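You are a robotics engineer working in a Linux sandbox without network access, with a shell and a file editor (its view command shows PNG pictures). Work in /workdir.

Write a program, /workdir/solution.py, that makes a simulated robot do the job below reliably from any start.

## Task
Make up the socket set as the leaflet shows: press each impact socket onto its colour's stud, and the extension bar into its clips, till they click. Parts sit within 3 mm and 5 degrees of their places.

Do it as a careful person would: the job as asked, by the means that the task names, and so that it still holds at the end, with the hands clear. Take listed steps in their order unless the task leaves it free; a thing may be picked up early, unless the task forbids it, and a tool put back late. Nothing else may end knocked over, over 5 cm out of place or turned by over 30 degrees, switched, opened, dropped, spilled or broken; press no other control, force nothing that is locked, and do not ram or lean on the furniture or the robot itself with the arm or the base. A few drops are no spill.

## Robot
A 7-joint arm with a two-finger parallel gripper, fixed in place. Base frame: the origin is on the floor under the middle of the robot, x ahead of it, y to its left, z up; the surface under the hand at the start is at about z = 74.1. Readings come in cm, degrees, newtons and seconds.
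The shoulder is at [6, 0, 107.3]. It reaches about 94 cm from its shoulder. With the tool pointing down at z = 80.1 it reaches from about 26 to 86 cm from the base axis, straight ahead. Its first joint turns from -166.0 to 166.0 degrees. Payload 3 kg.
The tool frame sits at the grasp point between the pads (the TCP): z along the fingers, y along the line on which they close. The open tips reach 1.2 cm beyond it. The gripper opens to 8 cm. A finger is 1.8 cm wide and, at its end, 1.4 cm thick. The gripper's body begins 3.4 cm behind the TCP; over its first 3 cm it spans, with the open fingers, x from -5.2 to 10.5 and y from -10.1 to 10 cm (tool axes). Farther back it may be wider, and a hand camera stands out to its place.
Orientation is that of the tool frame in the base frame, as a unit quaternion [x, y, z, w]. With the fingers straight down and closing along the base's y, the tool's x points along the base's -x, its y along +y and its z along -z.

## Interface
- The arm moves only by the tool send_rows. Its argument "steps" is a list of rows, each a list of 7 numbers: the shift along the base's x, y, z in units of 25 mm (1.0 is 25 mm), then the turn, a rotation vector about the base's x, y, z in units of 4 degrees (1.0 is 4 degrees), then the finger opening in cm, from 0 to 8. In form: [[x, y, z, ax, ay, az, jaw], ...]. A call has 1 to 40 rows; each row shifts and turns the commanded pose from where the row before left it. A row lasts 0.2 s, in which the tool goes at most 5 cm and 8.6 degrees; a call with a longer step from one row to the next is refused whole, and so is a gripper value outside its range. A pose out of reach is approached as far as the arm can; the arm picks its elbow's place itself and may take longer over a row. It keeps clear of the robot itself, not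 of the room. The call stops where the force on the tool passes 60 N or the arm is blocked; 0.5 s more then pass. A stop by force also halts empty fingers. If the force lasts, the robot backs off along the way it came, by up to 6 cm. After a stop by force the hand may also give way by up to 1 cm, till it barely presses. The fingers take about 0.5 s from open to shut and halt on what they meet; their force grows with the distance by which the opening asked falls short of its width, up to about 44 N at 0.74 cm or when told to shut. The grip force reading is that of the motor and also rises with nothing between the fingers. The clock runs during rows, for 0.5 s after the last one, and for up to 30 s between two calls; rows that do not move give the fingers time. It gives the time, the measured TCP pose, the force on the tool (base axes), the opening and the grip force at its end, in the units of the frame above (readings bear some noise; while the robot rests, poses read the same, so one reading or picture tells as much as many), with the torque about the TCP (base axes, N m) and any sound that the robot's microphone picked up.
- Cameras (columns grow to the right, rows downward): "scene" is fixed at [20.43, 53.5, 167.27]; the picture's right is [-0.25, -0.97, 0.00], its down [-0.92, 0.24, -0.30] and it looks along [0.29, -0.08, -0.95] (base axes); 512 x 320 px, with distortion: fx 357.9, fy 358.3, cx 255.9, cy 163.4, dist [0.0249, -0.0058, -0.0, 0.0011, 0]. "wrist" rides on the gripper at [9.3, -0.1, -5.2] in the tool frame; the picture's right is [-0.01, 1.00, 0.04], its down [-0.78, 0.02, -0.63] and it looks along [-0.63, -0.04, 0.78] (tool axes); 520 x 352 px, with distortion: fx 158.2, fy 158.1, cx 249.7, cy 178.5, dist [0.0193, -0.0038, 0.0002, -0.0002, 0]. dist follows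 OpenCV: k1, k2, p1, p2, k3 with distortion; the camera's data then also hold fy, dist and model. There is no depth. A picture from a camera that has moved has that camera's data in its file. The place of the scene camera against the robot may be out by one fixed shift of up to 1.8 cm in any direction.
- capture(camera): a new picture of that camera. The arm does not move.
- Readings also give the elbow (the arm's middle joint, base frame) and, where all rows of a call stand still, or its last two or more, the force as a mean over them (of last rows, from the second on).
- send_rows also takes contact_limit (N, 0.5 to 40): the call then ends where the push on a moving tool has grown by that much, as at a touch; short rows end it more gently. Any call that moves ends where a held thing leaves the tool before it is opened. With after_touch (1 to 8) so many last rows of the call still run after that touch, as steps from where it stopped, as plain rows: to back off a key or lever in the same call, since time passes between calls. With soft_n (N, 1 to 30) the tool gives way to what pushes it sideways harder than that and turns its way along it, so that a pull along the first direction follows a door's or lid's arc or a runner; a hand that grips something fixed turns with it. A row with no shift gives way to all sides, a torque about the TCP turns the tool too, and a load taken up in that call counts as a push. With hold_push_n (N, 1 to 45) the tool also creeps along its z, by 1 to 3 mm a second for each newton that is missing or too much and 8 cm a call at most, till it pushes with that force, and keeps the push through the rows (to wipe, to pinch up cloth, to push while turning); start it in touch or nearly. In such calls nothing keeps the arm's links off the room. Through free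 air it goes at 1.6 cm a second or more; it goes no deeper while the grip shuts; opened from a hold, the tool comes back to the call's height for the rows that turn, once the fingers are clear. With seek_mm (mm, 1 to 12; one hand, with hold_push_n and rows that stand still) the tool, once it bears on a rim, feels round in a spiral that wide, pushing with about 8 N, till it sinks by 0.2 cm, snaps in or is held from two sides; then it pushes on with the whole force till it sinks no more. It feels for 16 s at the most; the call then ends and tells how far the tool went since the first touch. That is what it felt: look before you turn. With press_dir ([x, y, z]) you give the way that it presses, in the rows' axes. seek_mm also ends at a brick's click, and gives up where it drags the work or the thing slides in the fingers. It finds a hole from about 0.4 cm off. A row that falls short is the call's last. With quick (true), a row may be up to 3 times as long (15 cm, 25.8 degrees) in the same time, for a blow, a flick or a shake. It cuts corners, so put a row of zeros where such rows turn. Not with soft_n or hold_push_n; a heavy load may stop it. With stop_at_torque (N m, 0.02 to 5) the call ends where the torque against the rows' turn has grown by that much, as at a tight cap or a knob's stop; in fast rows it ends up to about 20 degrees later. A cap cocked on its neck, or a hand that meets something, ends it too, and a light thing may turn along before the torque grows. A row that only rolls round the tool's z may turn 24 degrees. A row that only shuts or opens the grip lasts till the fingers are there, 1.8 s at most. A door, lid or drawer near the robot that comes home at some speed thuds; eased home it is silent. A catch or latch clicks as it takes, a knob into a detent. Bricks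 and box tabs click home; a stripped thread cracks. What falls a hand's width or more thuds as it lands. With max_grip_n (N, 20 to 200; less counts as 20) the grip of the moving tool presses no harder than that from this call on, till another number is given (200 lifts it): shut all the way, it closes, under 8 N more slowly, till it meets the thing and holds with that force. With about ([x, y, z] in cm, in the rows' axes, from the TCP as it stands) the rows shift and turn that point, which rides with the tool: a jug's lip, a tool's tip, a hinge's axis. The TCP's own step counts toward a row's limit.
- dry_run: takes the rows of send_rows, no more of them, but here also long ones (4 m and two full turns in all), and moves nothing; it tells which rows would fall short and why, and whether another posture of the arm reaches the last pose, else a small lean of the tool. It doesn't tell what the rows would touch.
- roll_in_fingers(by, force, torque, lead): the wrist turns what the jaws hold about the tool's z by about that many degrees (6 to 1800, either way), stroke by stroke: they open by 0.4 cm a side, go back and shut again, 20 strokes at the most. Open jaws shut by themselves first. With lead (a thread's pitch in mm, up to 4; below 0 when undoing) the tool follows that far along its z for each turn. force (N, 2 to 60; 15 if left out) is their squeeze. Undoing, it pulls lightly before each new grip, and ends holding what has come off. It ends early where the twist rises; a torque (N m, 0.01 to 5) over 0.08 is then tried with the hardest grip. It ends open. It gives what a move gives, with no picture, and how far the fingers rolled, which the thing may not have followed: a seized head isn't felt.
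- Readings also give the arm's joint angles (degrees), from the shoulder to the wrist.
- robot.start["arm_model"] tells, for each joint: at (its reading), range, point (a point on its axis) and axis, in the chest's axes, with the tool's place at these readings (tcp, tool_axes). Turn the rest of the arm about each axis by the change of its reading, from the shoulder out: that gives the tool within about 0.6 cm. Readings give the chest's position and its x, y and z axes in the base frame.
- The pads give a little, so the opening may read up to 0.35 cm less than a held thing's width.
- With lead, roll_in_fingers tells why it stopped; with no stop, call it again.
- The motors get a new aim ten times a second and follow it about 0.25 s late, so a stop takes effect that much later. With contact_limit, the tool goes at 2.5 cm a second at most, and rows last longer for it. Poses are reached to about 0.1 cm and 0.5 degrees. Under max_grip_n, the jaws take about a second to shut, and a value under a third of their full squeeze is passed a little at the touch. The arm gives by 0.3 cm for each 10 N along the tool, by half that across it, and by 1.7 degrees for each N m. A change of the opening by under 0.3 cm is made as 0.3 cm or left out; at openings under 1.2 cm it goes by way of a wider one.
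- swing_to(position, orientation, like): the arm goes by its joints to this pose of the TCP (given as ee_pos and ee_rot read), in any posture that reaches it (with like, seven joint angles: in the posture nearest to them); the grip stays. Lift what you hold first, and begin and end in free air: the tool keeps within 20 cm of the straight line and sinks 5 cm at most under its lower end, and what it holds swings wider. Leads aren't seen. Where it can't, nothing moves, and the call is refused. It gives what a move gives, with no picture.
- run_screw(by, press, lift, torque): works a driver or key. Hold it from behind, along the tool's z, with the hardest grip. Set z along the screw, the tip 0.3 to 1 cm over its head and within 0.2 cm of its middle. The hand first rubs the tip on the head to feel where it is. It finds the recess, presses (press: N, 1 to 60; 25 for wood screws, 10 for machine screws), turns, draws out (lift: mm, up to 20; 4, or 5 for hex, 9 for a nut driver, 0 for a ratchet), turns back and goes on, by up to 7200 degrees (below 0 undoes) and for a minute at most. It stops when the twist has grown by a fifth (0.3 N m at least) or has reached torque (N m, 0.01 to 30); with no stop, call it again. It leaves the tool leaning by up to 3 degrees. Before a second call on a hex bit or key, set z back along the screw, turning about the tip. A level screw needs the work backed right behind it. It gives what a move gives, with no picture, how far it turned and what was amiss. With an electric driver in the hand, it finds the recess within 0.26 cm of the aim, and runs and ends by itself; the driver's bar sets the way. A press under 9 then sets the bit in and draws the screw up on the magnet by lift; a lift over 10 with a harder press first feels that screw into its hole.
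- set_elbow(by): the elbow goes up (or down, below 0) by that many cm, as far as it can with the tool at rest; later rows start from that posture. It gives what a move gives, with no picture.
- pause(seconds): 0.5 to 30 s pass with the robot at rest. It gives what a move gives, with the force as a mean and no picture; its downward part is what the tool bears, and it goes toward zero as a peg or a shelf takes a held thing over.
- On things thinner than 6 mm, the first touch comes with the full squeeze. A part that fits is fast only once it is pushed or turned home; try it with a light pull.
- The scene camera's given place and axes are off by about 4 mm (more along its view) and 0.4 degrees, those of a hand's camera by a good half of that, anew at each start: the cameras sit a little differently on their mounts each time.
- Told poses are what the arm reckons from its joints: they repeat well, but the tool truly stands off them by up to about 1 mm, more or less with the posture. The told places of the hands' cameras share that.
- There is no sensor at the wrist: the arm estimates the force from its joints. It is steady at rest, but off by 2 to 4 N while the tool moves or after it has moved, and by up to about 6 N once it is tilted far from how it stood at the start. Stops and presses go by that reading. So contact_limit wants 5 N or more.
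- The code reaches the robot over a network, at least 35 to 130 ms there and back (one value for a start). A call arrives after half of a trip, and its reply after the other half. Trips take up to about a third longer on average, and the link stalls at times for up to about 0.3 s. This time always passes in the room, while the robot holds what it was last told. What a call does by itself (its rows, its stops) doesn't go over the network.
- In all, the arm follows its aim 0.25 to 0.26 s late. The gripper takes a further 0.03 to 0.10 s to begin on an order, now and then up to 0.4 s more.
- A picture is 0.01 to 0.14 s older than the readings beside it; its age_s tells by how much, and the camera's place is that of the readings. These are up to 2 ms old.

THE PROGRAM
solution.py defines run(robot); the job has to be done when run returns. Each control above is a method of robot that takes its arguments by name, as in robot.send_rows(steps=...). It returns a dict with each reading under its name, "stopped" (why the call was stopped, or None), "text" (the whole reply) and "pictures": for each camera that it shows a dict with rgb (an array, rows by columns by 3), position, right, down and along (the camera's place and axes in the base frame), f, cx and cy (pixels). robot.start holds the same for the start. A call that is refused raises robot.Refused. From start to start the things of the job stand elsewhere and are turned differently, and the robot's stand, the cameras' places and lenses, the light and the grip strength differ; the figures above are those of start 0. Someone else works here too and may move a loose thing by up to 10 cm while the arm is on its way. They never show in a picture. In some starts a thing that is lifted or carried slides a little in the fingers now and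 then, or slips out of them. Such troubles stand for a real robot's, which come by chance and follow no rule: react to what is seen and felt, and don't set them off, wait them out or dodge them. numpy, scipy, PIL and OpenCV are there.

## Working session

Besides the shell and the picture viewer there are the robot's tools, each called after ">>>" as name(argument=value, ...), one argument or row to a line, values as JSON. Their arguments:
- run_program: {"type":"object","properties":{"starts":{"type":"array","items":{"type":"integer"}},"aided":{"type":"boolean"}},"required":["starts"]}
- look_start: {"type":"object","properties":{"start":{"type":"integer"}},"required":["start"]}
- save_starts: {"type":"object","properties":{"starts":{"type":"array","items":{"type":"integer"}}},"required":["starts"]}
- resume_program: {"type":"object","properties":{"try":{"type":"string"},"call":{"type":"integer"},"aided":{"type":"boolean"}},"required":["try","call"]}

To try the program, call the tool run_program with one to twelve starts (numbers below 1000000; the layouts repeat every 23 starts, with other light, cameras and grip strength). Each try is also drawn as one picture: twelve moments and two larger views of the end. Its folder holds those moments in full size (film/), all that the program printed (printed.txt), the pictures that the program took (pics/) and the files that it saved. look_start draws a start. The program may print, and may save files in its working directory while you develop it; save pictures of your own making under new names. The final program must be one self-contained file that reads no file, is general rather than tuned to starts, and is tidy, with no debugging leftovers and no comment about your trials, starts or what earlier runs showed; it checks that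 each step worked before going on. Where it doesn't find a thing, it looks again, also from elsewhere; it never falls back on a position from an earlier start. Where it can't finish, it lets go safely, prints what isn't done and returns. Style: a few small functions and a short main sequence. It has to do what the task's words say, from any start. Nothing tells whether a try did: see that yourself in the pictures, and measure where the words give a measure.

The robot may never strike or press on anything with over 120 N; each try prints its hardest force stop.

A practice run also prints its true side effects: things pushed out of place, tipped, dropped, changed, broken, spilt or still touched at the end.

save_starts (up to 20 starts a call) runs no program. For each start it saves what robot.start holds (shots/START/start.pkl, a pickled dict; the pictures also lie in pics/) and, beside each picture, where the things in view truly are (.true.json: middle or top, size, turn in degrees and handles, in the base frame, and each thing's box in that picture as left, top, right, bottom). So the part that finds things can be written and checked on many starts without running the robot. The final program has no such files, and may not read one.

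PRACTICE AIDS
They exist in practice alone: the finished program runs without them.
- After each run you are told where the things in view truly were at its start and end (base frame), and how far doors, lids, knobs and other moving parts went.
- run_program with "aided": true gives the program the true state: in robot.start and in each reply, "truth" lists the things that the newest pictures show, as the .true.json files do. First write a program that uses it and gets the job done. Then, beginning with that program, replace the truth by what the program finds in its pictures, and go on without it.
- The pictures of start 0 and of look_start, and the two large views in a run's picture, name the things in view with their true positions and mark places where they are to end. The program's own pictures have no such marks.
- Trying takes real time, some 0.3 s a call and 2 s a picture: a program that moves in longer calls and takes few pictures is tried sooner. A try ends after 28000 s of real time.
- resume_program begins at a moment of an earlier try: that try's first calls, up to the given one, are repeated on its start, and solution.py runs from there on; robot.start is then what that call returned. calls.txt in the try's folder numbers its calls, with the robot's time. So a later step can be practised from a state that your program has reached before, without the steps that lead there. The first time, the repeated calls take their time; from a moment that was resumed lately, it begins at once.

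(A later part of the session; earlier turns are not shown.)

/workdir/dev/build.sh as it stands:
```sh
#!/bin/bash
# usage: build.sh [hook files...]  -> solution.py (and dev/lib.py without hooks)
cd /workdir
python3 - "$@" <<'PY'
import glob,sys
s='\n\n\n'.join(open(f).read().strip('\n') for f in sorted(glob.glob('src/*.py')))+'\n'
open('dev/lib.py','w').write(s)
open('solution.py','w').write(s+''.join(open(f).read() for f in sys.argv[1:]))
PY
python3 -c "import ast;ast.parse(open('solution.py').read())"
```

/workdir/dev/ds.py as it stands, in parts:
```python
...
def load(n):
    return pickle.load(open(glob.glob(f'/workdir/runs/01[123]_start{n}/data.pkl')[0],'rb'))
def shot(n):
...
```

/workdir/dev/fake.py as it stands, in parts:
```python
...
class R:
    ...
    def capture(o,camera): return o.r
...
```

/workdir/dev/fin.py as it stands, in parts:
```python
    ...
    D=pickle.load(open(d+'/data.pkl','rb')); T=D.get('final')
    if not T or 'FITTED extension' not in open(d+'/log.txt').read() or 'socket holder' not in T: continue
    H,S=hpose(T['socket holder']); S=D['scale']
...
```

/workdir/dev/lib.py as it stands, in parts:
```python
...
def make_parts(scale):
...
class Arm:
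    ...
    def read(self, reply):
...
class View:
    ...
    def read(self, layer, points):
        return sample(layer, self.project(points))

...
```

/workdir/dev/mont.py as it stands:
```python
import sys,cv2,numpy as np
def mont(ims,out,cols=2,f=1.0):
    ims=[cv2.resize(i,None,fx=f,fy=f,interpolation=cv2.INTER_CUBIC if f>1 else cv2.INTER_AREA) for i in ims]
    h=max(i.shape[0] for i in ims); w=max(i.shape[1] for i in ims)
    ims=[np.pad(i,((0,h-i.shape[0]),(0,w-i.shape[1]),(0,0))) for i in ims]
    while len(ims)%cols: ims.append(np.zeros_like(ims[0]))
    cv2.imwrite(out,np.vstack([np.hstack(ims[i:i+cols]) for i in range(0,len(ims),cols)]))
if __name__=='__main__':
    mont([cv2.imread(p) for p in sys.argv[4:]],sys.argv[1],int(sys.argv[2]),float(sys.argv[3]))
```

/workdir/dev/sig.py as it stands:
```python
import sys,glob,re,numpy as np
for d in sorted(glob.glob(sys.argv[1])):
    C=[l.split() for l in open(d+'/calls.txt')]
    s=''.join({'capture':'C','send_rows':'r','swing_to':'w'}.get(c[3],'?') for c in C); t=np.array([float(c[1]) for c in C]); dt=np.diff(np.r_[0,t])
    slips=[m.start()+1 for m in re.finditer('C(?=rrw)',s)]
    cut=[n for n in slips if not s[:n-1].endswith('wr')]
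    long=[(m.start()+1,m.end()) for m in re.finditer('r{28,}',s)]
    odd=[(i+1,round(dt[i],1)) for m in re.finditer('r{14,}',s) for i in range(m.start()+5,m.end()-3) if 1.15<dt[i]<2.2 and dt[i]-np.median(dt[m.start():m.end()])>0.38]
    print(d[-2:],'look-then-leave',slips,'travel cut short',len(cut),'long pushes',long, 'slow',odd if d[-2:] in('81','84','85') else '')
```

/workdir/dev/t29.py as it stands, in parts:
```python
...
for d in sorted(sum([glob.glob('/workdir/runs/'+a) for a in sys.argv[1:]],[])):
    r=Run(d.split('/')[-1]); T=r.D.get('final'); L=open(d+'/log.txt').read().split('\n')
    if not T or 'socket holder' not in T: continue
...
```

>>> resume_program(
  try="044_start85",
  call=386,
  aided=true,
)

```text
start 85: the program ran to its end; ended at 578 s after 1 calls; force stops 0; side effects: none; picture: runs/045_start85/film.png
truly, at the start (base frame, cm): socket holder middle [56.6, 52.6, 76.5], turned -43.0 degrees; fifteen-millimetre impact socket middle [41.4, 47.0, 76.0], turned -15.0 degrees; seventeen-millimetre impact socket middle [34.0, 62.5, 76.9], turned -56.0 degrees; nineteen-millimetre impact socket middle [52.6, 32.9, 76.1], turned -2.0 degrees; twenty-one-millimetre impact socket middle [37.9, 66.2, 77.2], turned 117.0 degrees; twenty-two-millimetre impact socket middle [35.4, 80.7, 76.6], turned 33.0 degrees; twenty-four-millimetre impact socket middle [39.0, 62.5, 77.7], turned 150.0 degrees; twenty-seven-millimetre impact socket middle [60.8, 30.8, 77.7], turned 101.0 degrees; thirty-millimetre impact socket middle [83.6, 19.2, 76.8], turned -33.0 degrees; long extension bar middle [32.0, 59.6, 77.2], turned -43.0 degrees; pump crank middle [14.5, 72.8, 78.8], turned -21.0 degrees; priming stopper middle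 [17.4, 79.6, 76.9], turned -21.0 degrees; socket set parts board middle [37.8, 65.7, 75.9], turned -43.0 degrees; shaft cap middle [23.2, 78.5, 76.4], turned -21.0 degrees; knurled gland ring middle [10.8, 81.0, 76.4], turned -21.0 degrees
truly, at the end (base frame, cm): socket holder middle [56.6, 52.6, 76.5], turned -43.0 degrees; fifteen-millimetre impact socket middle [41.4, 47.0, 76.0], turned -15.0 degrees; seventeen-millimetre impact socket middle [24.1, 49.5, 76.0], turned 94.0 degrees; nineteen-millimetre impact socket middle [52.6, 32.9, 76.1], turned -2.0 degrees; twenty-one-millimetre impact socket middle [37.9, 66.2, 77.2], turned 117.0 degrees; twenty-two-millimetre impact socket middle [53.9, 62.6, 78.1], turned 46.0 degrees; twenty-four-millimetre impact socket middle [58.2, 58.6, 78.2], turned 136.0 degrees; twenty-seven-millimetre impact socket middle [62.5, 54.6, 78.3], turned 138.0 degrees; thirty-millimetre impact socket middle [66.9, 50.6, 78.2], turned 48.0 degrees; long extension bar middle [32.0, 59.6, 77.2], turned -43.0 degrees; socket set parts board middle [37.8, 65.7, 75.9], turned -43.0 degrees; pump crank middle [14.5, 72.8, 78.8], turned -21.0 degrees; shaft cap middle [23.2, 78.5, 76.4], turned -21.0 degrees; priming stopper middle [17.4, 79.6, 76.9], turned -21.0 degrees; knurled gland ring middle [10.8, 81.0, 76.4], turned -21.0 degrees; drum pump parts board middle [15.0, 83.2, 75.7], turned -21.0 degrees
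{'stopped': None, 'heard': None, 'ee_pos': [22.91, 46.01, 87.24], 'ft_force': [-0.6, 0.0, -2.7], 'finger_gap': 7.99}
socket holder [56.6, 52.6, 76.5] 0
fifteen-millim [41.4, 47.0, 76.0] 90
seventeen-mill [24.1, 49.5, 76.0] 90
nineteen-milli [52.6, 32.9, 76.1] 90
twenty-one-mil [37.9, 66.2, 77.2] 90
twenty-two-mil [53.9, 62.6, 78.1] 0
twenty-four-mi [58.2, 58.6, 78.2] 0
twenty-seven-m [62.5, 54.6, 78.3] 1
thirty-millime [66.9, 50.6, 78.2] 1
```

```bash
cd /workdir && cat > solution.py <<'EOF'
def run(robot):
    for _ in range(8):
        T = robot.capture(camera="scene").get("truth") or []
        print([(t["centre"][2], t["tilt"]) for t in T if "holder" in t["name"] or "impact" in t["name"]])
        robot.pause(seconds=1.3)
EOF
```

```text
(no output)
```

>>> resume_program(
  try="044_start85",
  call=1310,
  aided=true,
)

```text
start 85: the program ran to its end; ended at 1854 s after 16 calls; force stops 1, the hardest at 60 N; side effects: none; picture: runs/046_start85/film.png
truly, at the start (base frame, cm): socket holder middle [56.6, 52.6, 76.5], turned -43.0 degrees; fifteen-millimetre impact socket middle [41.4, 47.0, 76.0], turned -15.0 degrees; seventeen-millimetre impact socket middle [34.0, 62.5, 76.9], turned -56.0 degrees; nineteen-millimetre impact socket middle [52.6, 32.9, 76.1], turned -2.0 degrees; twenty-one-millimetre impact socket middle [37.9, 66.2, 77.2], turned 117.0 degrees; twenty-two-millimetre impact socket middle [35.4, 80.7, 76.6], turned 33.0 degrees; twenty-four-millimetre impact socket middle [39.0, 62.5, 77.7], turned 150.0 degrees; twenty-seven-millimetre impact socket middle [60.8, 30.8, 77.7], turned 101.0 degrees; thirty-millimetre impact socket middle [83.6, 19.2, 76.8], turned -33.0 degrees; long extension bar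 middle [32.0, 59.6, 77.2], turned -43.0 degrees; pump crank middle [14.5, 72.8, 78.8], turned -21.0 degrees; priming stopper middle [17.4, 79.6, 76.9], turned -21.0 degrees; socket set parts board middle [37.8, 65.7, 75.9], turned -43.0 degrees; shaft cap middle [23.2, 78.5, 76.4], turned -21.0 degrees; knurled gland ring middle [10.8, 81.0, 76.4], turned -21.0 degrees
truly, at the end (base frame, cm): socket holder middle [56.3, 52.8, 76.5], turned -43.0 degrees; fifteen-millimetre impact socket middle [49.6, 58.5, 78.1], turned -42.0 degrees; seventeen-millimetre impact socket middle [53.9, 54.5, 78.2], turned 47.0 degrees; nineteen-millimetre impact socket middle [59.0, 47.8, 77.6], turned 17.0 degrees; twenty-one-millimetre impact socket middle [62.6, 46.8, 78.7], turned -133.0 degrees; twenty-two-millimetre impact socket middle [53.6, 62.8, 78.1], turned 46.0 degrees; twenty-four-millimetre impact socket middle [57.9, 58.8, 78.2], turned 136.0 degrees; twenty-seven-millimetre impact socket middle [62.2, 54.8, 78.3], turned 138.0 degrees; thirty-millimetre impact socket middle [66.5, 50.8, 78.2], turned 48.0 degrees; long extension bar middle [52.3, 48.5, 77.8], turned -43.0 degrees; socket set parts board middle [69.2, 29.6, 75.2], turned -53.0 degrees; socket set parts board middle [37.8, 65.7, 75.9], turned -43.0 degrees
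[(76.5, 0), (78.1, 0), (78.2, 0), (77.6, 90), (78.7, 10), (78.1, 0), (78.2, 0), (78.3, 0), (78.2, 0)]
[(76.5, 0), (78.1, 0), (78.2, 0), (77.6, 90), (78.7, 10), (78.1, 0), (78.2, 0), (78.3, 0), (78.2, 0)]
[(76.5, 0), (78.1, 0), (78.2, 0), (77.6, 90), (78.7, 10), (78.1, 0), (78.2, 0), (78.3, 0), (78.2, 0)]
[(76.5, 0), (78.1, 0), (78.2, 0), (77.6, 90), (78.7, 10), (78.1, 0), (78.2, 0), (78.3, 0), (78.2, 0)]
[(76.5, 0), (78.1, 0), (78.2, 0), (77.6, 90), (78.7, 10), (78.1, 0), (78.2, 0), (78.3, 0), (78.2, 0)]
[(76.5, 0), (78.1, 0), (78.2, 0), (77.6, 90), (78.7, 10), (78.1, 0), (78.2, 0), (78.3, 0), (78.2, 0)]
[(76.5, 0), (78.1, 0), (78.2, 0), (77.6, 90), (78.7, 10), (78.1, 0), (78.2, 0), (78.3, 0), (78.2, 0)]
[(76.5, 0), (78.1, 0), (78.2, 0), (77.6, 90), (78.7, 10), (78.1, 0), (78.2, 0), (78.3, 0), (78.2, 0)]
```

```bash
cd /workdir && dev/build.sh && cmp solution.py runs/044_start85/solution.py && echo "restored: identical to the tested program"
```

```text
restored: identical to the tested program
```

```bash
cd /workdir; cat > dev/t30.py <<'EOF'
from ds import *
import re
R=[]
for d in sorted(sum([glob.glob('/workdir/runs/'+a) for a in sys.argv[1:]],[])):
    try: D=pickle.load(open(d+'/data.pkl','rb'))
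    except Exception: continue
    T=D.get('final'); L=open(d+'/log.txt').read()
    if not T or 'FITTED extension' not in L or 'socket holder' not in T: continue
    S=D['scale']; P=[p for p in make_parts(S) if p.is_socket and p.name in T]
    z=np.array([T[p.name]['centre'][2]-p.seat[2,3] for p in P]); z-=np.median(z)
    for p,e in zip(P,z):
        seg=L[:L.index('FITTED '+p.name)].split('\n'); k=[i for i,l in enumerate(seg) if 'snap' in l]
        R.append((d[-11:],p.name[:2],round(e,1),T[p.name]['tilt'],[' '.join(l.split()[3:8]) for l in seg[k[-1]-2:k[-1]+2] if ' z ' in l] if k else None))
print(len(R),dict(zip(*np.unique([r[2] for r in R],return_counts=True))))
for r in [r for r in R if r[2]>=0.1][:14]+[r for r in R if r[2]>=0.2]: print(r)
EOF
cd dev && python3 t30.py '03[1-4]*' '04[0-3]*'; cd .. && dev/build.sh dev/log.py
```

```text
408 {np.float64(-0.1): np.int64(3), np.float64(-0.0): np.int64(371), np.float64(0.1): np.int64(33), np.float64(0.2): np.int64(1)}
('031_start11', '17', np.float64(0.1), 0, ['77.87 -4 1 26 _', '77.84 -5 2 30 _', '77.28 1 1 24 snap'])
('031_start11', '21', np.float64(0.1), 2, ['871.4 ee_pos: [65.29, -18.35, 77.75]', '77.75 -5 1 7 snap'])
('/031_start9', '17', np.float64(0.1), 0, ['79.17 0 0 8 _', '78.93 -2 1 8 _', '78.89 0 0 8 snap'])
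('033_start10', '30', np.float64(0.1), 0, ['79.17 -2 -1 6 _', '79.05 1 -0 5 _', '78.89 1 0 6 snap'])
('033_start10', '21', np.float64(0.1), 0, ['78.89 -1 0 8 _', '78.68 -0 1 7 _', '78.57 -0 0 7 snap'])
('033_start19', '22', np.float64(0.1), 1, ['78.15 -1 -2 29 _', '78.14 -1 -2 29 _', '77.73 1 3 25 snap'])
('033_start19', '21', np.float64(0.1), 0, ['78.22 -0 -3 12 _', '78.18 -0 -3 12 _', '77.99 -0 -1 12 snap'])
('/034_start8', '19', np.float64(0.1), 0, ['79.49 -1 1 15 _', '79.43 -2 0 18 _', '79.12 -0 -0 12 snap'])
('040_start44', '22', np.float64(0.1), 0, ['78.43 -3 1 33 _', '78.43 -3 1 33 _', '77.99 3 0 26 snap'])
('040_start45', '30', np.float64(0.1), 1, ['78.18 0 -2 31 _', '78.18 0 -2 31 _', '77.77 3 1 25 snap'])
('040_start47', '17', np.float64(0.1), 1, ['78.49 -3 0 10 _', '78.34 -3 1 10 _', '78.18 -2 1 11 snap'])
('040_start47', '15', np.float64(0.1), 0, ['78.38 -4 0 12 _', '78.26 -4 -2 11 _', '78.12 -3 1 10 snap'])
('041_start56', '15', np.float64(0.1), 0, ['78.89 -4 1 14 _', '78.85 -4 0 15 _', '78.58 -3 1 12 snap'])
('041_start56', '19', np.float64(0.1), 1, ['78.97 -3 -1 28 _', '78.97 -3 -1 28 _', '78.31 1 -0 20 snap'])
('042_start60', '21', np.float64(0.2), 0, ['80.27 -2 -3 6 _', '80.19 -1 -3 7 _', '79.92 -1 -4 6 snap'])
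```

>>> run_program(
  starts=[81,84,85],
  aided=true,
)

```text
start 81: the program ran to its end; ended at 1332 s after 1045 calls; force stops 1, the hardest at 60 N; side effects: none; picture: runs/047_start81/film.png
truly, at the start (base frame, cm): socket holder middle [35.9, 52.3, 76.4], turned 61.0 degrees; fifteen-millimetre impact socket middle [26.4, 78.9, 76.8], turned 44.0 degrees; seventeen-millimetre impact socket middle [44.9, 69.5, 75.9], turned 1.0 degrees; nineteen-millimetre impact socket middle [78.3, 49.3, 76.0], turned -114.0 degrees; twenty-one-millimetre impact socket middle [17.2, 75.1, 77.1], turned -32.0 degrees; twenty-two-millimetre impact socket middle [50.7, 37.2, 77.4], turned 60.0 degrees; twenty-four-millimetre impact socket middle [76.7, 35.8, 76.6], turned 29.0 degrees; twenty-seven-millimetre impact socket middle [56.7, 46.9, 77.6], turned -52.0 degrees; thirty-millimetre impact socket middle [27.7, 71.0, 77.6], turned -75.0 degrees; long extension bar middle [33.0, 80.7, 77.1], turned 128.0 degrees
truly, at the end (base frame, cm): socket holder middle [35.9, 52.3, 76.4], turned 61.0 degrees; fifteen-millimetre impact socket middle [31.9, 44.3, 78.0], turned 153.0 degrees; seventeen-millimetre impact socket middle [34.8, 49.5, 78.0], turned 61.0 degrees; nineteen-millimetre impact socket middle [37.7, 54.7, 78.0], turned -30.0 degrees; twenty-one-millimetre impact socket middle [40.7, 59.9, 78.0], turned -26.0 degrees; twenty-two-millimetre impact socket middle [26.7, 47.2, 78.0], turned 64.0 degrees; twenty-four-millimetre impact socket middle [29.6, 52.4, 78.1], turned 61.0 degrees; twenty-seven-millimetre impact socket middle [32.5, 57.6, 78.1], turned -30.0 degrees; thirty-millimetre impact socket middle [35.5, 62.9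, 78.1], turned -29.0 degrees; long extension bar middle [41.2, 49.4, 77.7], turned 61.0 degrees; socket set parts board middle [56.0, 40.2, 75.0], turned 142.0 degrees
All eight sockets and the extension bar have clicked home.
61:slip 238:press_home 22 True True 445:slip 474:slip 712:press_home 21 True True 774:slip 941:press_home 19 True True 1037:STOP passed its limit at 60 N (th 1041:press_home ex True True

start 84: the program ran to its end; ended at 1180 s after 968 calls; force stops 1, the hardest at 67 N; side effects: none; picture: runs/047_start84/film.png
truly, at the start (base frame, cm): socket holder middle [65.7, 8.8, 75.7], turned -90.0 degrees; fifteen-millimetre impact socket middle [74.6, -27.9, 75.2], turned -85.0 degrees; seventeen-millimetre impact socket middle [80.1, 2.5, 75.2], turned -38.0 degrees; nineteen-millimetre impact socket middle [54.4, -3.5, 75.3], turned 50.0 degrees; twenty-one-millimetre impact socket middle [74.6, 28.5, 75.5], turned -99.0 degrees; twenty-two-millimetre impact socket middle [62.4, -12.9, 76.6], turned 7.0 degrees; twenty-four-millimetre impact socket middle [49.7, 8.6, 75.9], turned -49.0 degrees; twenty-seven-millimetre impact socket middle [75.7, -12.7, 76.7], turned 134.0 degrees; thirty-millimetre impact socket middle [54.2, 38.3, 76.7], turned 60.0 degrees; long extension bar middle [63.2, 34.0, 75.8], turned -28.0 degrees; pump crank middle [55.7, 54.9, 78.2], turned -84.0 degrees; socket set parts board middle [55.6, 34.5, 75.1], turned 89.0 degrees
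truly, at the end (base frame, cm): socket holder middle [65.7, 8.9, 75.7], turned -90.0 degrees; fifteen-millimetre impact socket middle [65.3, 16.9, 77.1], turned -178.0 degrees; seventeen-millimetre impact socket middle [65.3, 11.6, 77.1], turned -177.0 degrees; nineteen-millimetre impact socket middle [65.3, 6.2, 77.1], turned 0.0 degrees; twenty-one-millimetre impact socket middle [65.4, 0.8, 77.1], turned -3.0 degrees; twenty-two-millimetre impact socket middle [70.7, 17.0, 77.1], turned 1.0 degrees; twenty-four-millimetre impact socket middle [70.7, 11.6, 77.2], turned -90.0 degrees; twenty-seven-millimetre impact socket middle [70.7, 6.2, 77.2], turned -180.0 degrees; thirty-millimetre impact socket middle [70.8, 0.8, 77.2], turned 1.0 degrees; long extension bar middle [60.3, 8.8, 76.8], turned -90.0 degrees; socket set parts board middle [55.6, 34.5, 75.1], turned 89.0 degrees; socket set parts board middle [69.7, -16.5, 74.5], turned 96.0 degrees
All eight sockets and the extension bar have clicked home.
131:press_home 24 True True 168:noentry 78.25 242:press_home 22 True True 378:press_home 27 True True 540:press_home 17 True True 659:STOP passed its limit at 67 N (th 660:press_home 15 True True 779:press_home 21 True True

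start 85: the program ran to its end; ended at 1332 s after 1025 calls; force stops 2, the hardest at 63 N; side effects: none; picture: runs/047_start85/film.png
truly, at the start (base frame, cm): socket holder middle [56.6, 52.6, 76.5], turned -43.0 degrees; fifteen-millimetre impact socket middle [41.4, 47.0, 76.0], turned -15.0 degrees; seventeen-millimetre impact socket middle [34.0, 62.5, 76.9], turned -56.0 degrees; nineteen-millimetre impact socket middle [52.6, 32.9, 76.1], turned -2.0 degrees; twenty-one-millimetre impact socket middle [37.9, 66.2, 77.2], turned 117.0 degrees; twenty-two-millimetre impact socket middle [35.4, 80.7, 76.6], turned 33.0 degrees; twenty-four-millimetre impact socket middle [39.0, 62.5, 77.7], turned 150.0 degrees; twenty-seven-millimetre impact socket middle [60.8, 30.8, 77.7], turned 101.0 degrees; thirty-millimetre impact socket middle [83.6, 19.2, 76.8], turned -33.0 degrees; long extension bar middle [32.0, 59.6, 77.2], turned -43.0 degrees; pump crank middle [14.5, 72.8, 78.8], turned -21.0 degrees; priming stopper middle [17.4, 79.6, 76.9], turned -21.0 degrees; socket set parts board middle [37.8, 65.7, 75.9], turned -43.0 degrees; shaft cap middle [23.2, 78.5, 76.4], turned -21.0 degrees; knurled gland ring middle [10.8, 81.0, 76.4], turned -21.0 degrees
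truly, at the end (base frame, cm): socket holder middle [56.6, 52.4, 76.5], turned -42.0 degrees; fifteen-millimetre impact socket middle [49.8, 58.1, 78.1], turned -133.0 degrees; seventeen-millimetre impact socket middle [54.1, 54.1, 78.1], turned -133.0 degrees; nineteen-millimetre impact socket middle [58.5, 50.1, 78.1], turned -41.0 degrees; twenty-one-millimetre impact socket middle [62.8, 46.2, 78.1], turned -133.0 degrees; twenty-two-millimetre impact socket middle [53.8, 62.4, 78.1], turned 49.0 degrees; twenty-four-millimetre impact socket middle [58.1, 58.5, 78.2], turned 48.0 degrees; twenty-seven-millimetre impact socket middle [62.5, 54.5, 78.2], turned 138.0 degrees; thirty-millimetre impact socket middle [66.8, 50.5, 78.2], turned -43.0 degrees; long extension bar middle [52.6, 48.1, 77.8], turned -43.0 degrees; socket set parts board middle [69.2, 29.7, 75.2], turned -53.0 degrees; socket set parts board middle [37.8, 65.7, 75.9], turned -43.0 degrees
All eight sockets and the extension bar have clicked home.
345:noentry 79.29 380:posture 580:STOP passed its limit at 63 N (th 747:STOP passed its limit at 60 N (th 748:press_home ex False False 827:press_home ex False False 901:press_home ex False False 931:slip 954:miss ex 968:posture 979:survey 1001:heard pop
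```

```bash
cd /workdir && dev/build.sh && cmp solution.py runs/044_start85/solution.py && echo "restored"; for d in runs/047_*; do echo == $d; grep -B5 -A3 '!! STOP' $d/log.txt | cut -c1-200 | head -40; done
```

```text
restored
== runs/047_start81
1032 1320       z 79.65 -2 -6 44 _ [41.11, 49.29]
1033 1321       z 79.65 0 -2 38 _ [41.11, 49.28]
1034 1322       z 79.65 3 2 27 _ [41.11, 49.27]
1035 1323       z 79.65 -4 -8 47 _ [41.12, 49.29]
1036 1324       z 79.65 -1 -4 40 _ [41.13, 49.31]
1037 1324 !! STOP passed its limit at 60 N (th
1037 1324 time_s: 1324.5 ee_pos: [41.22, 49.38, 79.68] ee_rot: [-0.706, 0.708, -0.002, 0.004] ft_force: [0.7, -2.2, 2.9] torque: [0.13, 0.07, 0.02] finger_gap: 0.0 grasp_force: 0.1 joint angles: [53.0
1037 1324       z 79.68 1 -2 3 _ [41.22, 49.38]
1041 1328 !! press_home ex True True
== runs/047_start84
654  779       z 80.54 -7 -2 27 _ [65.23, 16.81]
655  780       z 80.54 -7 -2 27 _ [65.23, 16.81]
656  781       z 80.54 -8 -2 29 _ [65.24, 16.8]
657  782       z 80.51 -7 1 31 _ [65.21, 16.78]
658  783       z 80.51 -7 1 31 _ [65.21, 16.78]
659  784 !! STOP passed its limit at 67 N (th
659  784 time_s: 783.7 ee_pos: [65.2, 16.79, 80.14] ee_rot: [0.13, 0.991, 0.002, -0.002] ft_force: [1.2, -1.1, -0.6] torque: [0.05, 0.06, 0.12] finger_gap: 0.8 grasp_force: 0.0 joint angles: [15.8, 34
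659  784       z 80.14 1 -1 -1 snap [65.2, 16.79]
660  785 !! press_home 15 True True
== runs/047_start85
573  829    hand 0.93 [0.39 0.03 0.06] ang 5.35 roll 2.61 [46.2 34.5 83.6] ax[-0.19 -0.17  0.97] err[ 0.2   0.13 -0.22] tilt 6
576  834       z 78.62 0 -1 0 _ [46.15, 34.57]
577  835       z 78.44 2 -1 0 _ [46.15, 34.56]
578  836       z 78.30 0 -0 1 _ [46.14, 34.56]
579  837       z 78.18 -1 0 0 _ [46.22, 34.6]
580  838 !! STOP passed its limit at 63 N (th
580  838 time_s: 838.3 ee_pos: [46.26, 34.61, 78.0] ee_rot: [0.913, 0.241, -0.315, 0.099] ft_force: [1.1, 0.2, 0.9] torque: [-0.03, -0.12, 0.16] finger_gap: 2.82 grasp_force: 35.8 joint angles: [37.0,
580  838       z 78.00 1 0 1 _ [46.26, 34.61]
582  841  set down [ 40.73  52.99  78.38   5.77  39.47 168.74]
--
735 1017       z 79.78 -2 0 36 _ [52.73, 48.31]
736 1018       z 79.78 -7 -1 48 _ [52.73, 48.31]
737 1018       z 79.78 -6 0 46 _ [52.73, 48.31]
738 1019       z 79.78 2 3 35 _ [52.72, 48.3]
739 1020       z 79.78 -5 0 55 _ [52.72, 48.3]
747 1028 !! STOP passed its limit at 60 N (th
747 1028 time_s: 1027.5 ee_pos: [52.83, 48.3, 79.8] ee_rot: [0.924, -0.382, 0.002, -0.01] ft_force: [-1.2, -0.7, 4.4] torque: [-0.06, 0.02, -0.14] finger_gap: 0.0 grasp_force: 0.5 joint angles: [44.3,
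748 1029 !! press_home ex False False
751 1031       z 82.78 -2 1 1 _ [52.71, 48.25]
```

```bash
cd /workdir; awk '$1>=625' runs/047_start85/log.txt | grep -v "time_s" | awk '{ if ($3=="z") { if (++k%3==0 || $8!="_") print } else print }' | cut -c1-170 | head -150
```

```text
629  903   look [ 71.  66.  86.  -0.  -0. -91.] [ 71.  34.  -0. 102.   0.  44.  91.] gap 7.99
629  903    id ex 1 0.36 [32.2 59.5 77. ] ax[ 0.72 -0.69  0.01] err[ 0.24 -0.09 -0.23] tilt 10
637  916   look [ 69.  67.  86.  -0.  -0. 179.] [  67.   36.    2.   99.   -1.   45. -178.] gap 7.99
637  916    id ex 2 0.38 [32.  59.6 77.2] ax[ 0.73 -0.69 -0.01] err[-0.01  0.03  0.02] tilt 10
637  916  inspect ex True 1.48
637  916  grasp ex 2.48 jaw 3.22 [66.6 65.1 77.6  0.3 -0.1 69.9] grip [ 0.2  -0.    0.35] [ 1.  0. -0.] spot [42.   35.6  74.67] 0.21
642  924   look [67. 65. 82.  0. -0. 70.] [ 66.  37.   0. 104.   0.  39. -70.] gap 3.23
642  924    pre 0.99 [0.01 0.01 0.01] [32.  59.6 77.2] ax[ 0.73 -0.69 -0.01] err[-0.01  0.03  0.02] tilt 10
645  933  picked gap 1.53 of 1.62
650  939   look [46. 67. 83. -0. -1. 91.] [ 47.  38.  -1. 100.   0.  40. -91.] gap 1.53
651  940    hand 0.92 [-0.38 -0.04  0.04] ang 0.99 roll -31.67 [52.4 48.6 82.8] ax[ 0.73 -0.68  0.02] err[-0.26  0.36 -0.08] tilt 12
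651  940    holder 0.88 [0.01 0.04] yaw -42.91 [ 0.12 -0.02] -43.00
651  940    holder 0.87 [0.01 0.05] yaw -42.92 [ 0.12 -0.01] -43.00
654  945       z 79.67 0 0 -2 _ [52.85, 48.13]
657  947       z 79.20 -2 -2 -1 _ [52.85, 48.14]
660  950       z 78.68 -3 1 -1 _ [52.8, 48.07]
663  952       z 78.21 -2 1 -0 _ [52.72, 48.13]
666  955       z 78.08 -1 2 4 _ [52.81, 48.07]
669  958       z 78.06 -3 -3 13 _ [52.81, 48.07]
672  960       z 78.05 -3 -2 19 _ [52.81, 48.07]
675  963       z 78.07 -2 -1 21 _ [52.81, 48.06]
678  965       z 78.02 1 0 24 _ [52.8, 48.06]
681  968       z 77.92 -0 -1 27 _ [52.8, 48.07]
684  970       z 77.82 0 -2 25 _ [52.81, 48.07]
687  973       z 77.69 0 -1 30 _ [52.81, 48.05]
698  985       z 81.15 -0 -1 1 _ [52.67, 48.26]
701  988       z 80.70 -1 0 1 _ [52.68, 48.27]
704  990       z 80.18 -1 0 0 _ [52.73, 48.28]
707  993       z 79.79 -1 -0 3 _ [52.71, 48.28]
710  996       z 79.79 -2 -2 10 _ [52.73, 48.32]
713  998       z 79.80 -3 -2 16 _ [52.8, 48.39]
716 1000       z 79.77 -5 -3 21 _ [52.84, 48.4]
719 1003       z 79.78 -8 -2 28 _ [52.75, 48.33]
722 1006       z 79.78 -1 0 22 _ [52.73, 48.31]
725 1008       z 79.78 -5 -0 36 _ [52.73, 48.31]
728 1011       z 79.78 -3 1 35 _ [52.73, 48.31]
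731 1013       z 79.78 -6 -0 41 _ [52.73, 48.31]
734 1016       z 79.78 -5 1 44 _ [52.72, 48.31]
737 1018       z 79.78 -6 0 46 _ [52.73, 48.31]
747 1028 !! STOP passed its limit at 60 N (th
748 1029 !! press_home ex False False
751 1031       z 82.78 -2 1 1 _ [52.71, 48.25]
755 1035       z 80.84 -1 1 2 _ [52.64, 48.32]
758 1038       z 80.31 -1 -1 2 _ [52.74, 48.27]
761 1040       z 79.88 0 1 -0 _ [52.7, 48.33]
764 1043       z 79.79 -2 -1 8 _ [52.79, 48.41]
767 1046       z 79.79 -4 -2 15 _ [52.8, 48.42]
770 1048       z 79.78 -5 -3 21 _ [52.8, 48.42]
773 1051       z 79.78 -4 -2 22 _ [52.8, 48.41]
776 1053       z 79.78 -4 -0 27 _ [52.8, 48.4]
779 1056       z 79.78 -6 -2 32 _ [52.8, 48.4]
782 1058       z 79.77 -4 -1 32 _ [52.8, 48.4]
785 1061       z 79.77 -1 1 29 _ [52.79, 48.38]
788 1064       z 79.77 -4 0 39 _ [52.8, 48.39]
791 1066       z 79.77 -3 -2 42 _ [52.8, 48.39]
794 1069       z 79.76 -7 -4 49 _ [52.79, 48.38]
797 1072       z 79.76 -5 -1 47 _ [52.79, 48.37]
827 1098 !! press_home ex False False
832 1103       z 81.12 -0 2 2 _ [52.69, 48.29]
835 1106       z 80.59 -0 0 3 _ [52.72, 48.28]
838 1108       z 80.20 -2 -1 2 _ [52.74, 48.29]
841 1111       z 79.80 1 -1 4 _ [52.74, 48.3]
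844 1113       z 79.80 -0 -2 11 _ [52.74, 48.3]
847 1116       z 79.76 -4 -6 19 _ [52.73, 48.31]
850 1118       z 79.76 -1 -2 25 _ [52.73, 48.3]
853 1121       z 79.76 -1 -4 25 _ [52.74, 48.31]
856 1124       z 79.75 -2 -2 33 _ [52.74, 48.32]
859 1126       z 79.75 0 -1 32 _ [52.74, 48.32]
862 1129       z 79.75 -2 -4 37 _ [52.74, 48.32]
865 1131       z 79.75 -1 -2 37 _ [52.73, 48.32]
868 1134       z 79.75 -3 -4 42 _ [52.73, 48.32]
871 1136       z 79.75 2 -3 40 _ [52.73, 48.32]
901 1163 !! press_home ex False False
901 1163  pressed [45.78 67.14 78.15  0.99 -0.06 91.41]
906 1171   look [ 49.  67.  86.   0.  -0. -91.] [ 50.  35.  -1. 100.   1.  44.  91.] gap 7.96
906 1171    id ex 1 0.11 [53.7 47.4 77.6] ax[ 0.73 -0.68 -0.01] err[ 0.63 -0.55 -0.11] tilt 80
910 1176   look [ 48.  63.  85.  -0. -20. -46.] [ 48.  28.  -0. 124.  -2.   9.  47.] gap 7.96
910 1176    id ex 2 0.09 [53.3 47.8 77.8] ax[ 0.73 -0.68  0.01] err[ 0.19 -0.16  0.07] tilt 80
915 1186   look [ 48.  69.  87.  -0.  -0. 179.] [  45.   38.    3.   95.   -2.   47. -178.] gap 7.96
915 1186    id ex 2 0.16 [53.1 48.  77.7] ax[ 0.73 -0.68  0.  ] err[ 0.04 -0.01  0.05] tilt 80
915 1186  inspect ex True 2.98
915 1186  grasp ex 1.73 jaw 3.22 [ 45.7  67.3  78.4  -0.2  -0.  -88.8] grip [-0.2   0.    0.65] [-1. -0. -0.] spot [42.   35.6  74.67] 0.23
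921 1198   look [ 46.  67.  83.  -0.   0. -89.] [46. 40. -0. 98. -0. 42. 89.] gap 3.23
921 1198    pre 0.88 [ 0.08 -0.07  0.03] [53.1 48.  77.7] ax[ 0.73 -0.68  0.  ] err[ 0.04 -0.01  0.05] tilt 80
924 1207  picked gap 1.56 of 1.62
928 1211       z 83.55 -0 1 -4 _ [52.57, 48.43]
929 1211   look [ 46.  67.  84.   0.   0. -89.] [46. 39. -0. 98.  0. 43. 89.] gap 1.56
930 1212    hand 0.88 [-0.01  0.02 -0.14] ang 0.77 roll -13.76 [52.7 48.3 83. ] ax[ 0.73 -0.68 -0.01] err[ 0.02 -0.02 -0.09] tilt 79
930 1212    holder 0.92 [0.02 0.02] yaw -42.94 [ 0.04 -0.  ] -43.00
930 1212    holder 0.93 [0.01 0.02] yaw -42.95 [0.04 0.  ] -43.00
931 1214 !! slip
936 1218   look [ 46.  67.  83.  -1.  -2. -89.] [ 47.  38.  -1. 100.  -0.  40.  90.] gap 0.00
941 1222   look [ 49.  67.  85.  -0.  -0. -91.] [ 49.  36.   0. 100.  -0.  44.  91.] gap 7.99
941 1222    id ex 1 0.02 [48.2 50.5 76.8] ax[ 0.7  -0.71  0.04] err[-4.52  2.2  -0.9 ] tilt 79
944 1227       z 84.82 -1 1 2 _ [43.27, 50.32]
945 1227   look [ 53.  63.  85.  -0. -20. -91.] [ 53.  28.   0. 124.  -2.   8.  93.] gap 7.99
945 1227    id ex 2 0.04 [48.  50.3 76.1] ax[-0.73  0.68  0.01] err[-4.68  1.99 -1.62] tilt 79
950 1236   look [47. 66. 85.  0. -0. 91.] [ 45.  36.   2. 102.  -2.  42. -90.] gap 7.99
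950 1236    id ex 2 0.04 [47.8 50.4 76.2] ax[-0.73  0.68 -0.01] err[-4.93  2.14 -1.53] tilt 79
954 1241   look [ 47.  62.  84.   0. -20.  46.] [ 46.  28.   1. 126.  -1.   6. -46.] gap 7.99
954 1241    id ex 2 0.03 [48.8 49.7 76.3] ax[ 0.7  -0.72 -0.01] err[-3.91  1.44 -1.38] tilt 79
954 1241 !! miss ex
959 1246   look [ 82.  52. 104.   0.  10.  -0.] [ 79.   2.   3. 118.  -0.  69.   0.] gap 7.99
963 1250   look [ 58.  56. 104.   0.  10.   0.] [ 59.   9.  -1. 109.   0.  72.  -0.] gap 7.99
967 1255   look [ 34.  56. 104.   0.  10.   0.] [ 36.   9.  -2. 109.   0.  72.  -0.] gap 7.99
968 1256 !! posture
968 1256 [ 10.   3.   0. 118.   0.  69.   0.] [ 22.   3. -13. 118.   1.  69.  -1.]
971 1259   look [ 10.  52. 104.   0.  10.  -0.] [ 22.   3. -13. 118.   1.  69.  -1.] gap 7.99
975 1262   look [21. 36. 98.  0. 25.  0.] [ 21. -10.  -0. 142.  -0.  73.   0.] gap 7.99
979 1266   look [71. 36. 98. -0. 25.  0.] [ 70. -10.   2. 142.   0.  74.  -0.] gap 7.99
979 1266 !! survey
983 1275   look [46. 65. 86. -0.  0. 91.] [ 45.  33.   1. 104.  -1.  42. -91.] gap 7.99
983 1275    id ex 1 0.08 [52.5 54.6 80.2] ax[-0.55 -0.82  0.17] err[-0.19  6.3   2.48] tilt 79
987 1280   look [ 50.  75.  89.  -0.   0. 180.] [  48.   50.    3.   71.   -3.   60. -178.] gap 7.99
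987 1280    id ex 2 0.08 [52.8 48.4 77.7] ax[ 0.73 -0.68 -0.  ] err[ 0.09  0.07 -0.02] tilt 79
993 1292   look [ 49.  67.  87.   0.  -0. -91.] [ 50.  35.  -0. 100.   0.  45.  91.] gap 7.99
993 1292    id ex 2 0.05 [52.8 48.3 77.9] ax[ 0.73 -0.68  0.06] err[ 0.1  -0.03  0.24] tilt 79
993 1292  inspect ex True 3.03
993 1292  grasp ex 0.95 jaw 3.22 [ 46.1  67.2  78.3  -3.4  -0.  -89.2] grip [-0.2   0.    0.35] [-1. -0. -0.] spot [42.   35.6  74.67] 0.25
997 1298       z 82.81 -1 1 0 _ [52.67, 48.43]
998 1298   look [ 46.  67.  83.  -3.  -0. -89.] [47. 40. -0. 98. -5. 42. 93.] gap 3.20
998 1298    pre 0.88 [ 0.24 -0.21  0.05] [52.8 48.3 77.9] ax[ 0.73 -0.68  0.06] err[ 0.1  -0.03  0.24] tilt 79
1001 1307 !! heard pop
1001 1307  picked gap 1.56 of 1.62
1006 1311   look [ 46.  67.  83.  -0.  -2. -89.] [ 46.  38.   0. 100.  -0.  40.  89.] gap 1.56
1007 1312    hand 0.93 [-0.02  0.01 -0.05] ang 2.91 roll -1.40 [52.7 48.3 82.9] ax[ 0.74 -0.67 -0.05] err[ 0.1  -0.05  0.04] tilt 80
1007 1312    holder 0.92 [-0.06 -0.2 ] yaw -42.44 [0.07 0.  ] -42.00
1007 1312    holder 0.92 [-0.07 -0.2 ] yaw -42.46 [0.07 0.  ] -42.00
1010 1317       z 79.52 -2 0 -1 _ [52.55, 48.18]
1013 1320       z 79.06 -1 1 -1 _ [52.58, 48.16]
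1016 1322       z 78.58 -1 2 -0 _ [52.58, 48.17]
1019 1325       z 78.14 -1 1 -1 snap [52.51, 48.19]
1021 1328  pressed [ 46.02  66.98  78.05  -2.81  -2.83 -88.92]
1021 1328 FITTED extension bar 20.72
1024 1332 final tilts [('21', 1), ('27', 1), ('ex', 81)]
1024 1332 cpu 97.74
```

```bash
cd /workdir && cat src/20_kit.py && grep -n "def plan_touch" -A22 src/70_plan.py && grep -n "def seat_places" -A22 src/70_plan.py
```

```text
# ---------------------------------------------------------------- the kit
# Nominal measures; the kit's actual scale is measured on the holder. The holder's frame
# lies in the middle of its top, x along the rows, y toward the row of large sockets.

Colour = namedtuple("Colour", "hue spread saturation")
GREY, WHITE = Colour(0, 180, 0), Colour(9, 180, 0)  # white may bear a tinge of that hue, cast by the boards
SOCKETS = {  # by size in mm, in the leaflet's order: radius, length, stud's x and y, colour
    24: (1.72, 4.0, -2.9, 5.4, Colour(86, 34, 0.42)),  # green
    22: (1.58, 3.8, -8.7, 5.4, Colour(1, 11, 0.8)),  # orange
    30: (2.12, 4.0, 8.7, 5.4, Colour(-46, 21, 0.27)),  # pink
    27: (1.92, 4.0, 2.9, 5.4, Colour(-100, 33, 0.27)),  # purple
    17: (1.25, 3.8, -2.9, -0.4, Colour(27, 12, 0.8)),  # yellow
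    15: (1.22, 3.8, -8.7, -0.4, WHITE),
    21: (1.51, 3.8, 8.7, -0.4, Colour(187, 27, 0.4)),  # blue
    19: (1.38, 3.8, 2.9, -0.4, Colour(-25, 15, 0.65)),  # red
}
TABLE_COLOUR = Colour(110, 55, 0.08)
BOARD_COLOUR = Colour(9, 15, 0.22)
DISC_MARGIN = 0.33  # a stud's coloured disc is this much wider than its socket
PLATE = np.array([23.7, 16.8, 1.45])
STUD_HEIGHT = 1.3
SQUARE = 0.65  # half the width of a stud, and of a square hole
BOARD_HEIGHT = 0.92
BAND = np.array([1.94, 3.18])  # the edges of a socket's coloured band, from the end with the square hole
BAR_SECTIONS = [(1.2, -7.0, -4.6), (0.8, -4.6, 5.7), (0.66, 5.7, 7.0)]  # radius, from, to
BAR_SEAT = np.array([0, -5.8, 1.6])
HOLDER_BOXES = ([((0, 0, -PLATE[2] / 2), PLATE / 2)]  # middles and half sizes
                + [((x, -5.8, 1.1), (0.6, 1.3, 1.1)) for x in (-2.5, 2.5)]
                + [((x, y, 0), (SQUARE, SQUARE, STUD_HEIGHT)) for _, _, x, y, _ in SOCKETS.values()])


def solid_gap(*gaps):
    """Signed distance from a solid, given the distances from its crossed slabs."""
    outside = np.sqrt(sum(np.maximum(gap, 0) ** 2 for gap in gaps))
    return outside + np.minimum(np.maximum.reduce(gaps), 0)


class Part:
    """A socket or the bar. Its frame lies in its middle: z points away from the end with
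    the square hole, x at one of that hole's flats."""

    def __init__(self, name, sections, ends, seat, colour=None, band=None):
        self.name, self.sections, self.seat, self.colour, self.band = name, sections, seat, colour, band
        self.ends = ends  # the polygon on each end: number of flats, and half the width across them
        self.is_socket = colour is not None
        self.radius, self.length = sections[:, 0].max(), 2 * sections[-1, 2]
        self.thickness = 2 * np.median(sections[:, 0])  # where it is gripped
        self.pose = None  # where it is thought to lie
        self.leads = []  # other poses at which it seemed to show, the likeliest first
        self.misses, self.failed_grasps = 0, []  # since it was last in the fingers
        self.clicked = False

    def gap(self, pose, points):
        local = apply(inv(pose), points)
        out, z = norm(local[..., :2]), local[..., 2]
        return np.minimum.reduce([solid_gap(out - radius, np.maximum(low - z, z - high))
                                  for radius, low, high in self.sections])

    def hull(self):
        return np.vstack([radius * ring(np.arange(0, 360, 30)) + z * Z
                          for radius, low, high in self.sections for z in np.linspace(low, high, 4)])

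    def width(self, grip):
        """How far apart the fingers stand when it has this pose between them."""
        return self.length if abs(grip[1, 2]) > 0.7 else self.thickness

    def rest_height(self, axis):
        """How high its middle is over its lowest point."""
        return max(radius * norm(axis[:2]) - min(low * axis[2], high * axis[2])
                   for radius, low, high in self.sections)


def make_parts(scale):
    square = (4, scale * SQUARE)
    sockets = [Part(f"{size} mm socket", scale * np.array([(radius, -length / 2, length / 2)]),
                    (square, (6, scale * size / 20)), shift(scale * np.array([x, y, length / 2])),
                    colour, scale * (BAND - length / 2))
               for size, (radius, length, x, y, colour) in SOCKETS.items()]
    bar = Part("extension bar", scale * np.array(BAR_SECTIONS), (square, square), frame(scale * BAR_SEAT, X))
    return sockets + [bar]
267:def plan_touch(job, part, point, stroke=np.zeros(3)):
268-    """The cheapest (cost, tool pose) that sets the fingertips on this point of a part, with room for a stroke."""
269-    poses = [shift(point + FINGERTIP * Z) @ turn(spin * Z) @ DOWN for spin in range(0, 360, 15)]
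270-    costs = effort(job.arm, job.arm.aim, poses)
271-    for share in np.linspace(0, 1, 1 + int(norm(stroke))):
272-        costs += pose_cost(job, shift(share * stroke) @ poses, job.arm.jaw, part)
273-    return min(zip(costs, poses), key=first)
274-
275-
276-def plan_nudge(job, part):
277-    """The (tool pose, stroke) with which the fingertips draw a part to where it can be taken; or None."""
278-    pose, hull = part.pose, apply(part.pose, part.hull())
279-    top = pose[:3, 3] + (part.rest_height(pose[:3, 2]) if part.is_socket else part.thickness / 2) * Z
280-    for length in (3, 6, 9):
281-        options = [(np.inf, None)]
282-        for stroke in length * ring(heading(pose[:3, 2]) + np.arange(0, 360, 45)):
283-            cost, touch = plan_touch(job, part, top, stroke)
284-            swept = hull + np.linspace(stroke / length, stroke, length)[:, None] + 0.3 * Z
285-            if cost < np.inf and job.bench.gap(swept, part).min() > -0.3:
286-                part.pose = shift(stroke) @ pose
287-                grasp, part.pose = plan_grasp(job, part), pose
288-                options += [(grasp.cost, (touch, stroke))] if grasp else []
289-        if best := min(options, key=first)[1]:
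189:def seat_places(job, part, grip):
190-    """Yields (part pose, cost) for the ways in which the part fits its seat."""
191-    if not part.is_socket and abs(inv(grip)[2, 3]) > 0.9:
192-        return
193-    for roll in range(0, 360, 90 if part.is_socket else 3):
194-        place = job.bench.holder @ part.seat @ turn(roll * Z)
195-        tilt = angle(place[:3, :3] @ grip[2, :3], -Z)
196-        if tilt < 25:
197-            yield place, tilt / (2 if part.is_socket else 4)
198-
199-
200-def standing_places(job, part, grip):
201-    """Yields (part pose, cost) for standing a socket on the free spot; a slight lean rights itself."""
202-    slant = angle(grip[:3, 2], -Z)
203-    if not part.is_socket or slant > 85:
204-        return
205-    for spin, tip in product(range(0, 360, 30), (0, 5, 10, 15) if slant > 25 else (0,)):
206-        place = turn(spin * Z) @ turn(tip * unit(np.cross(inv(grip)[:3, 2], -Z)))
207-        yield shift(job.spot + part.rest_height(place[:3, 2]) * Z) @ place, 8 + (tip / 7) ** 2
208-
209-
210-def lying_places(job, part, grip):
211-    """Yields (part pose, cost) for laying the part on the free spot, so that it is easy to take again."""
```

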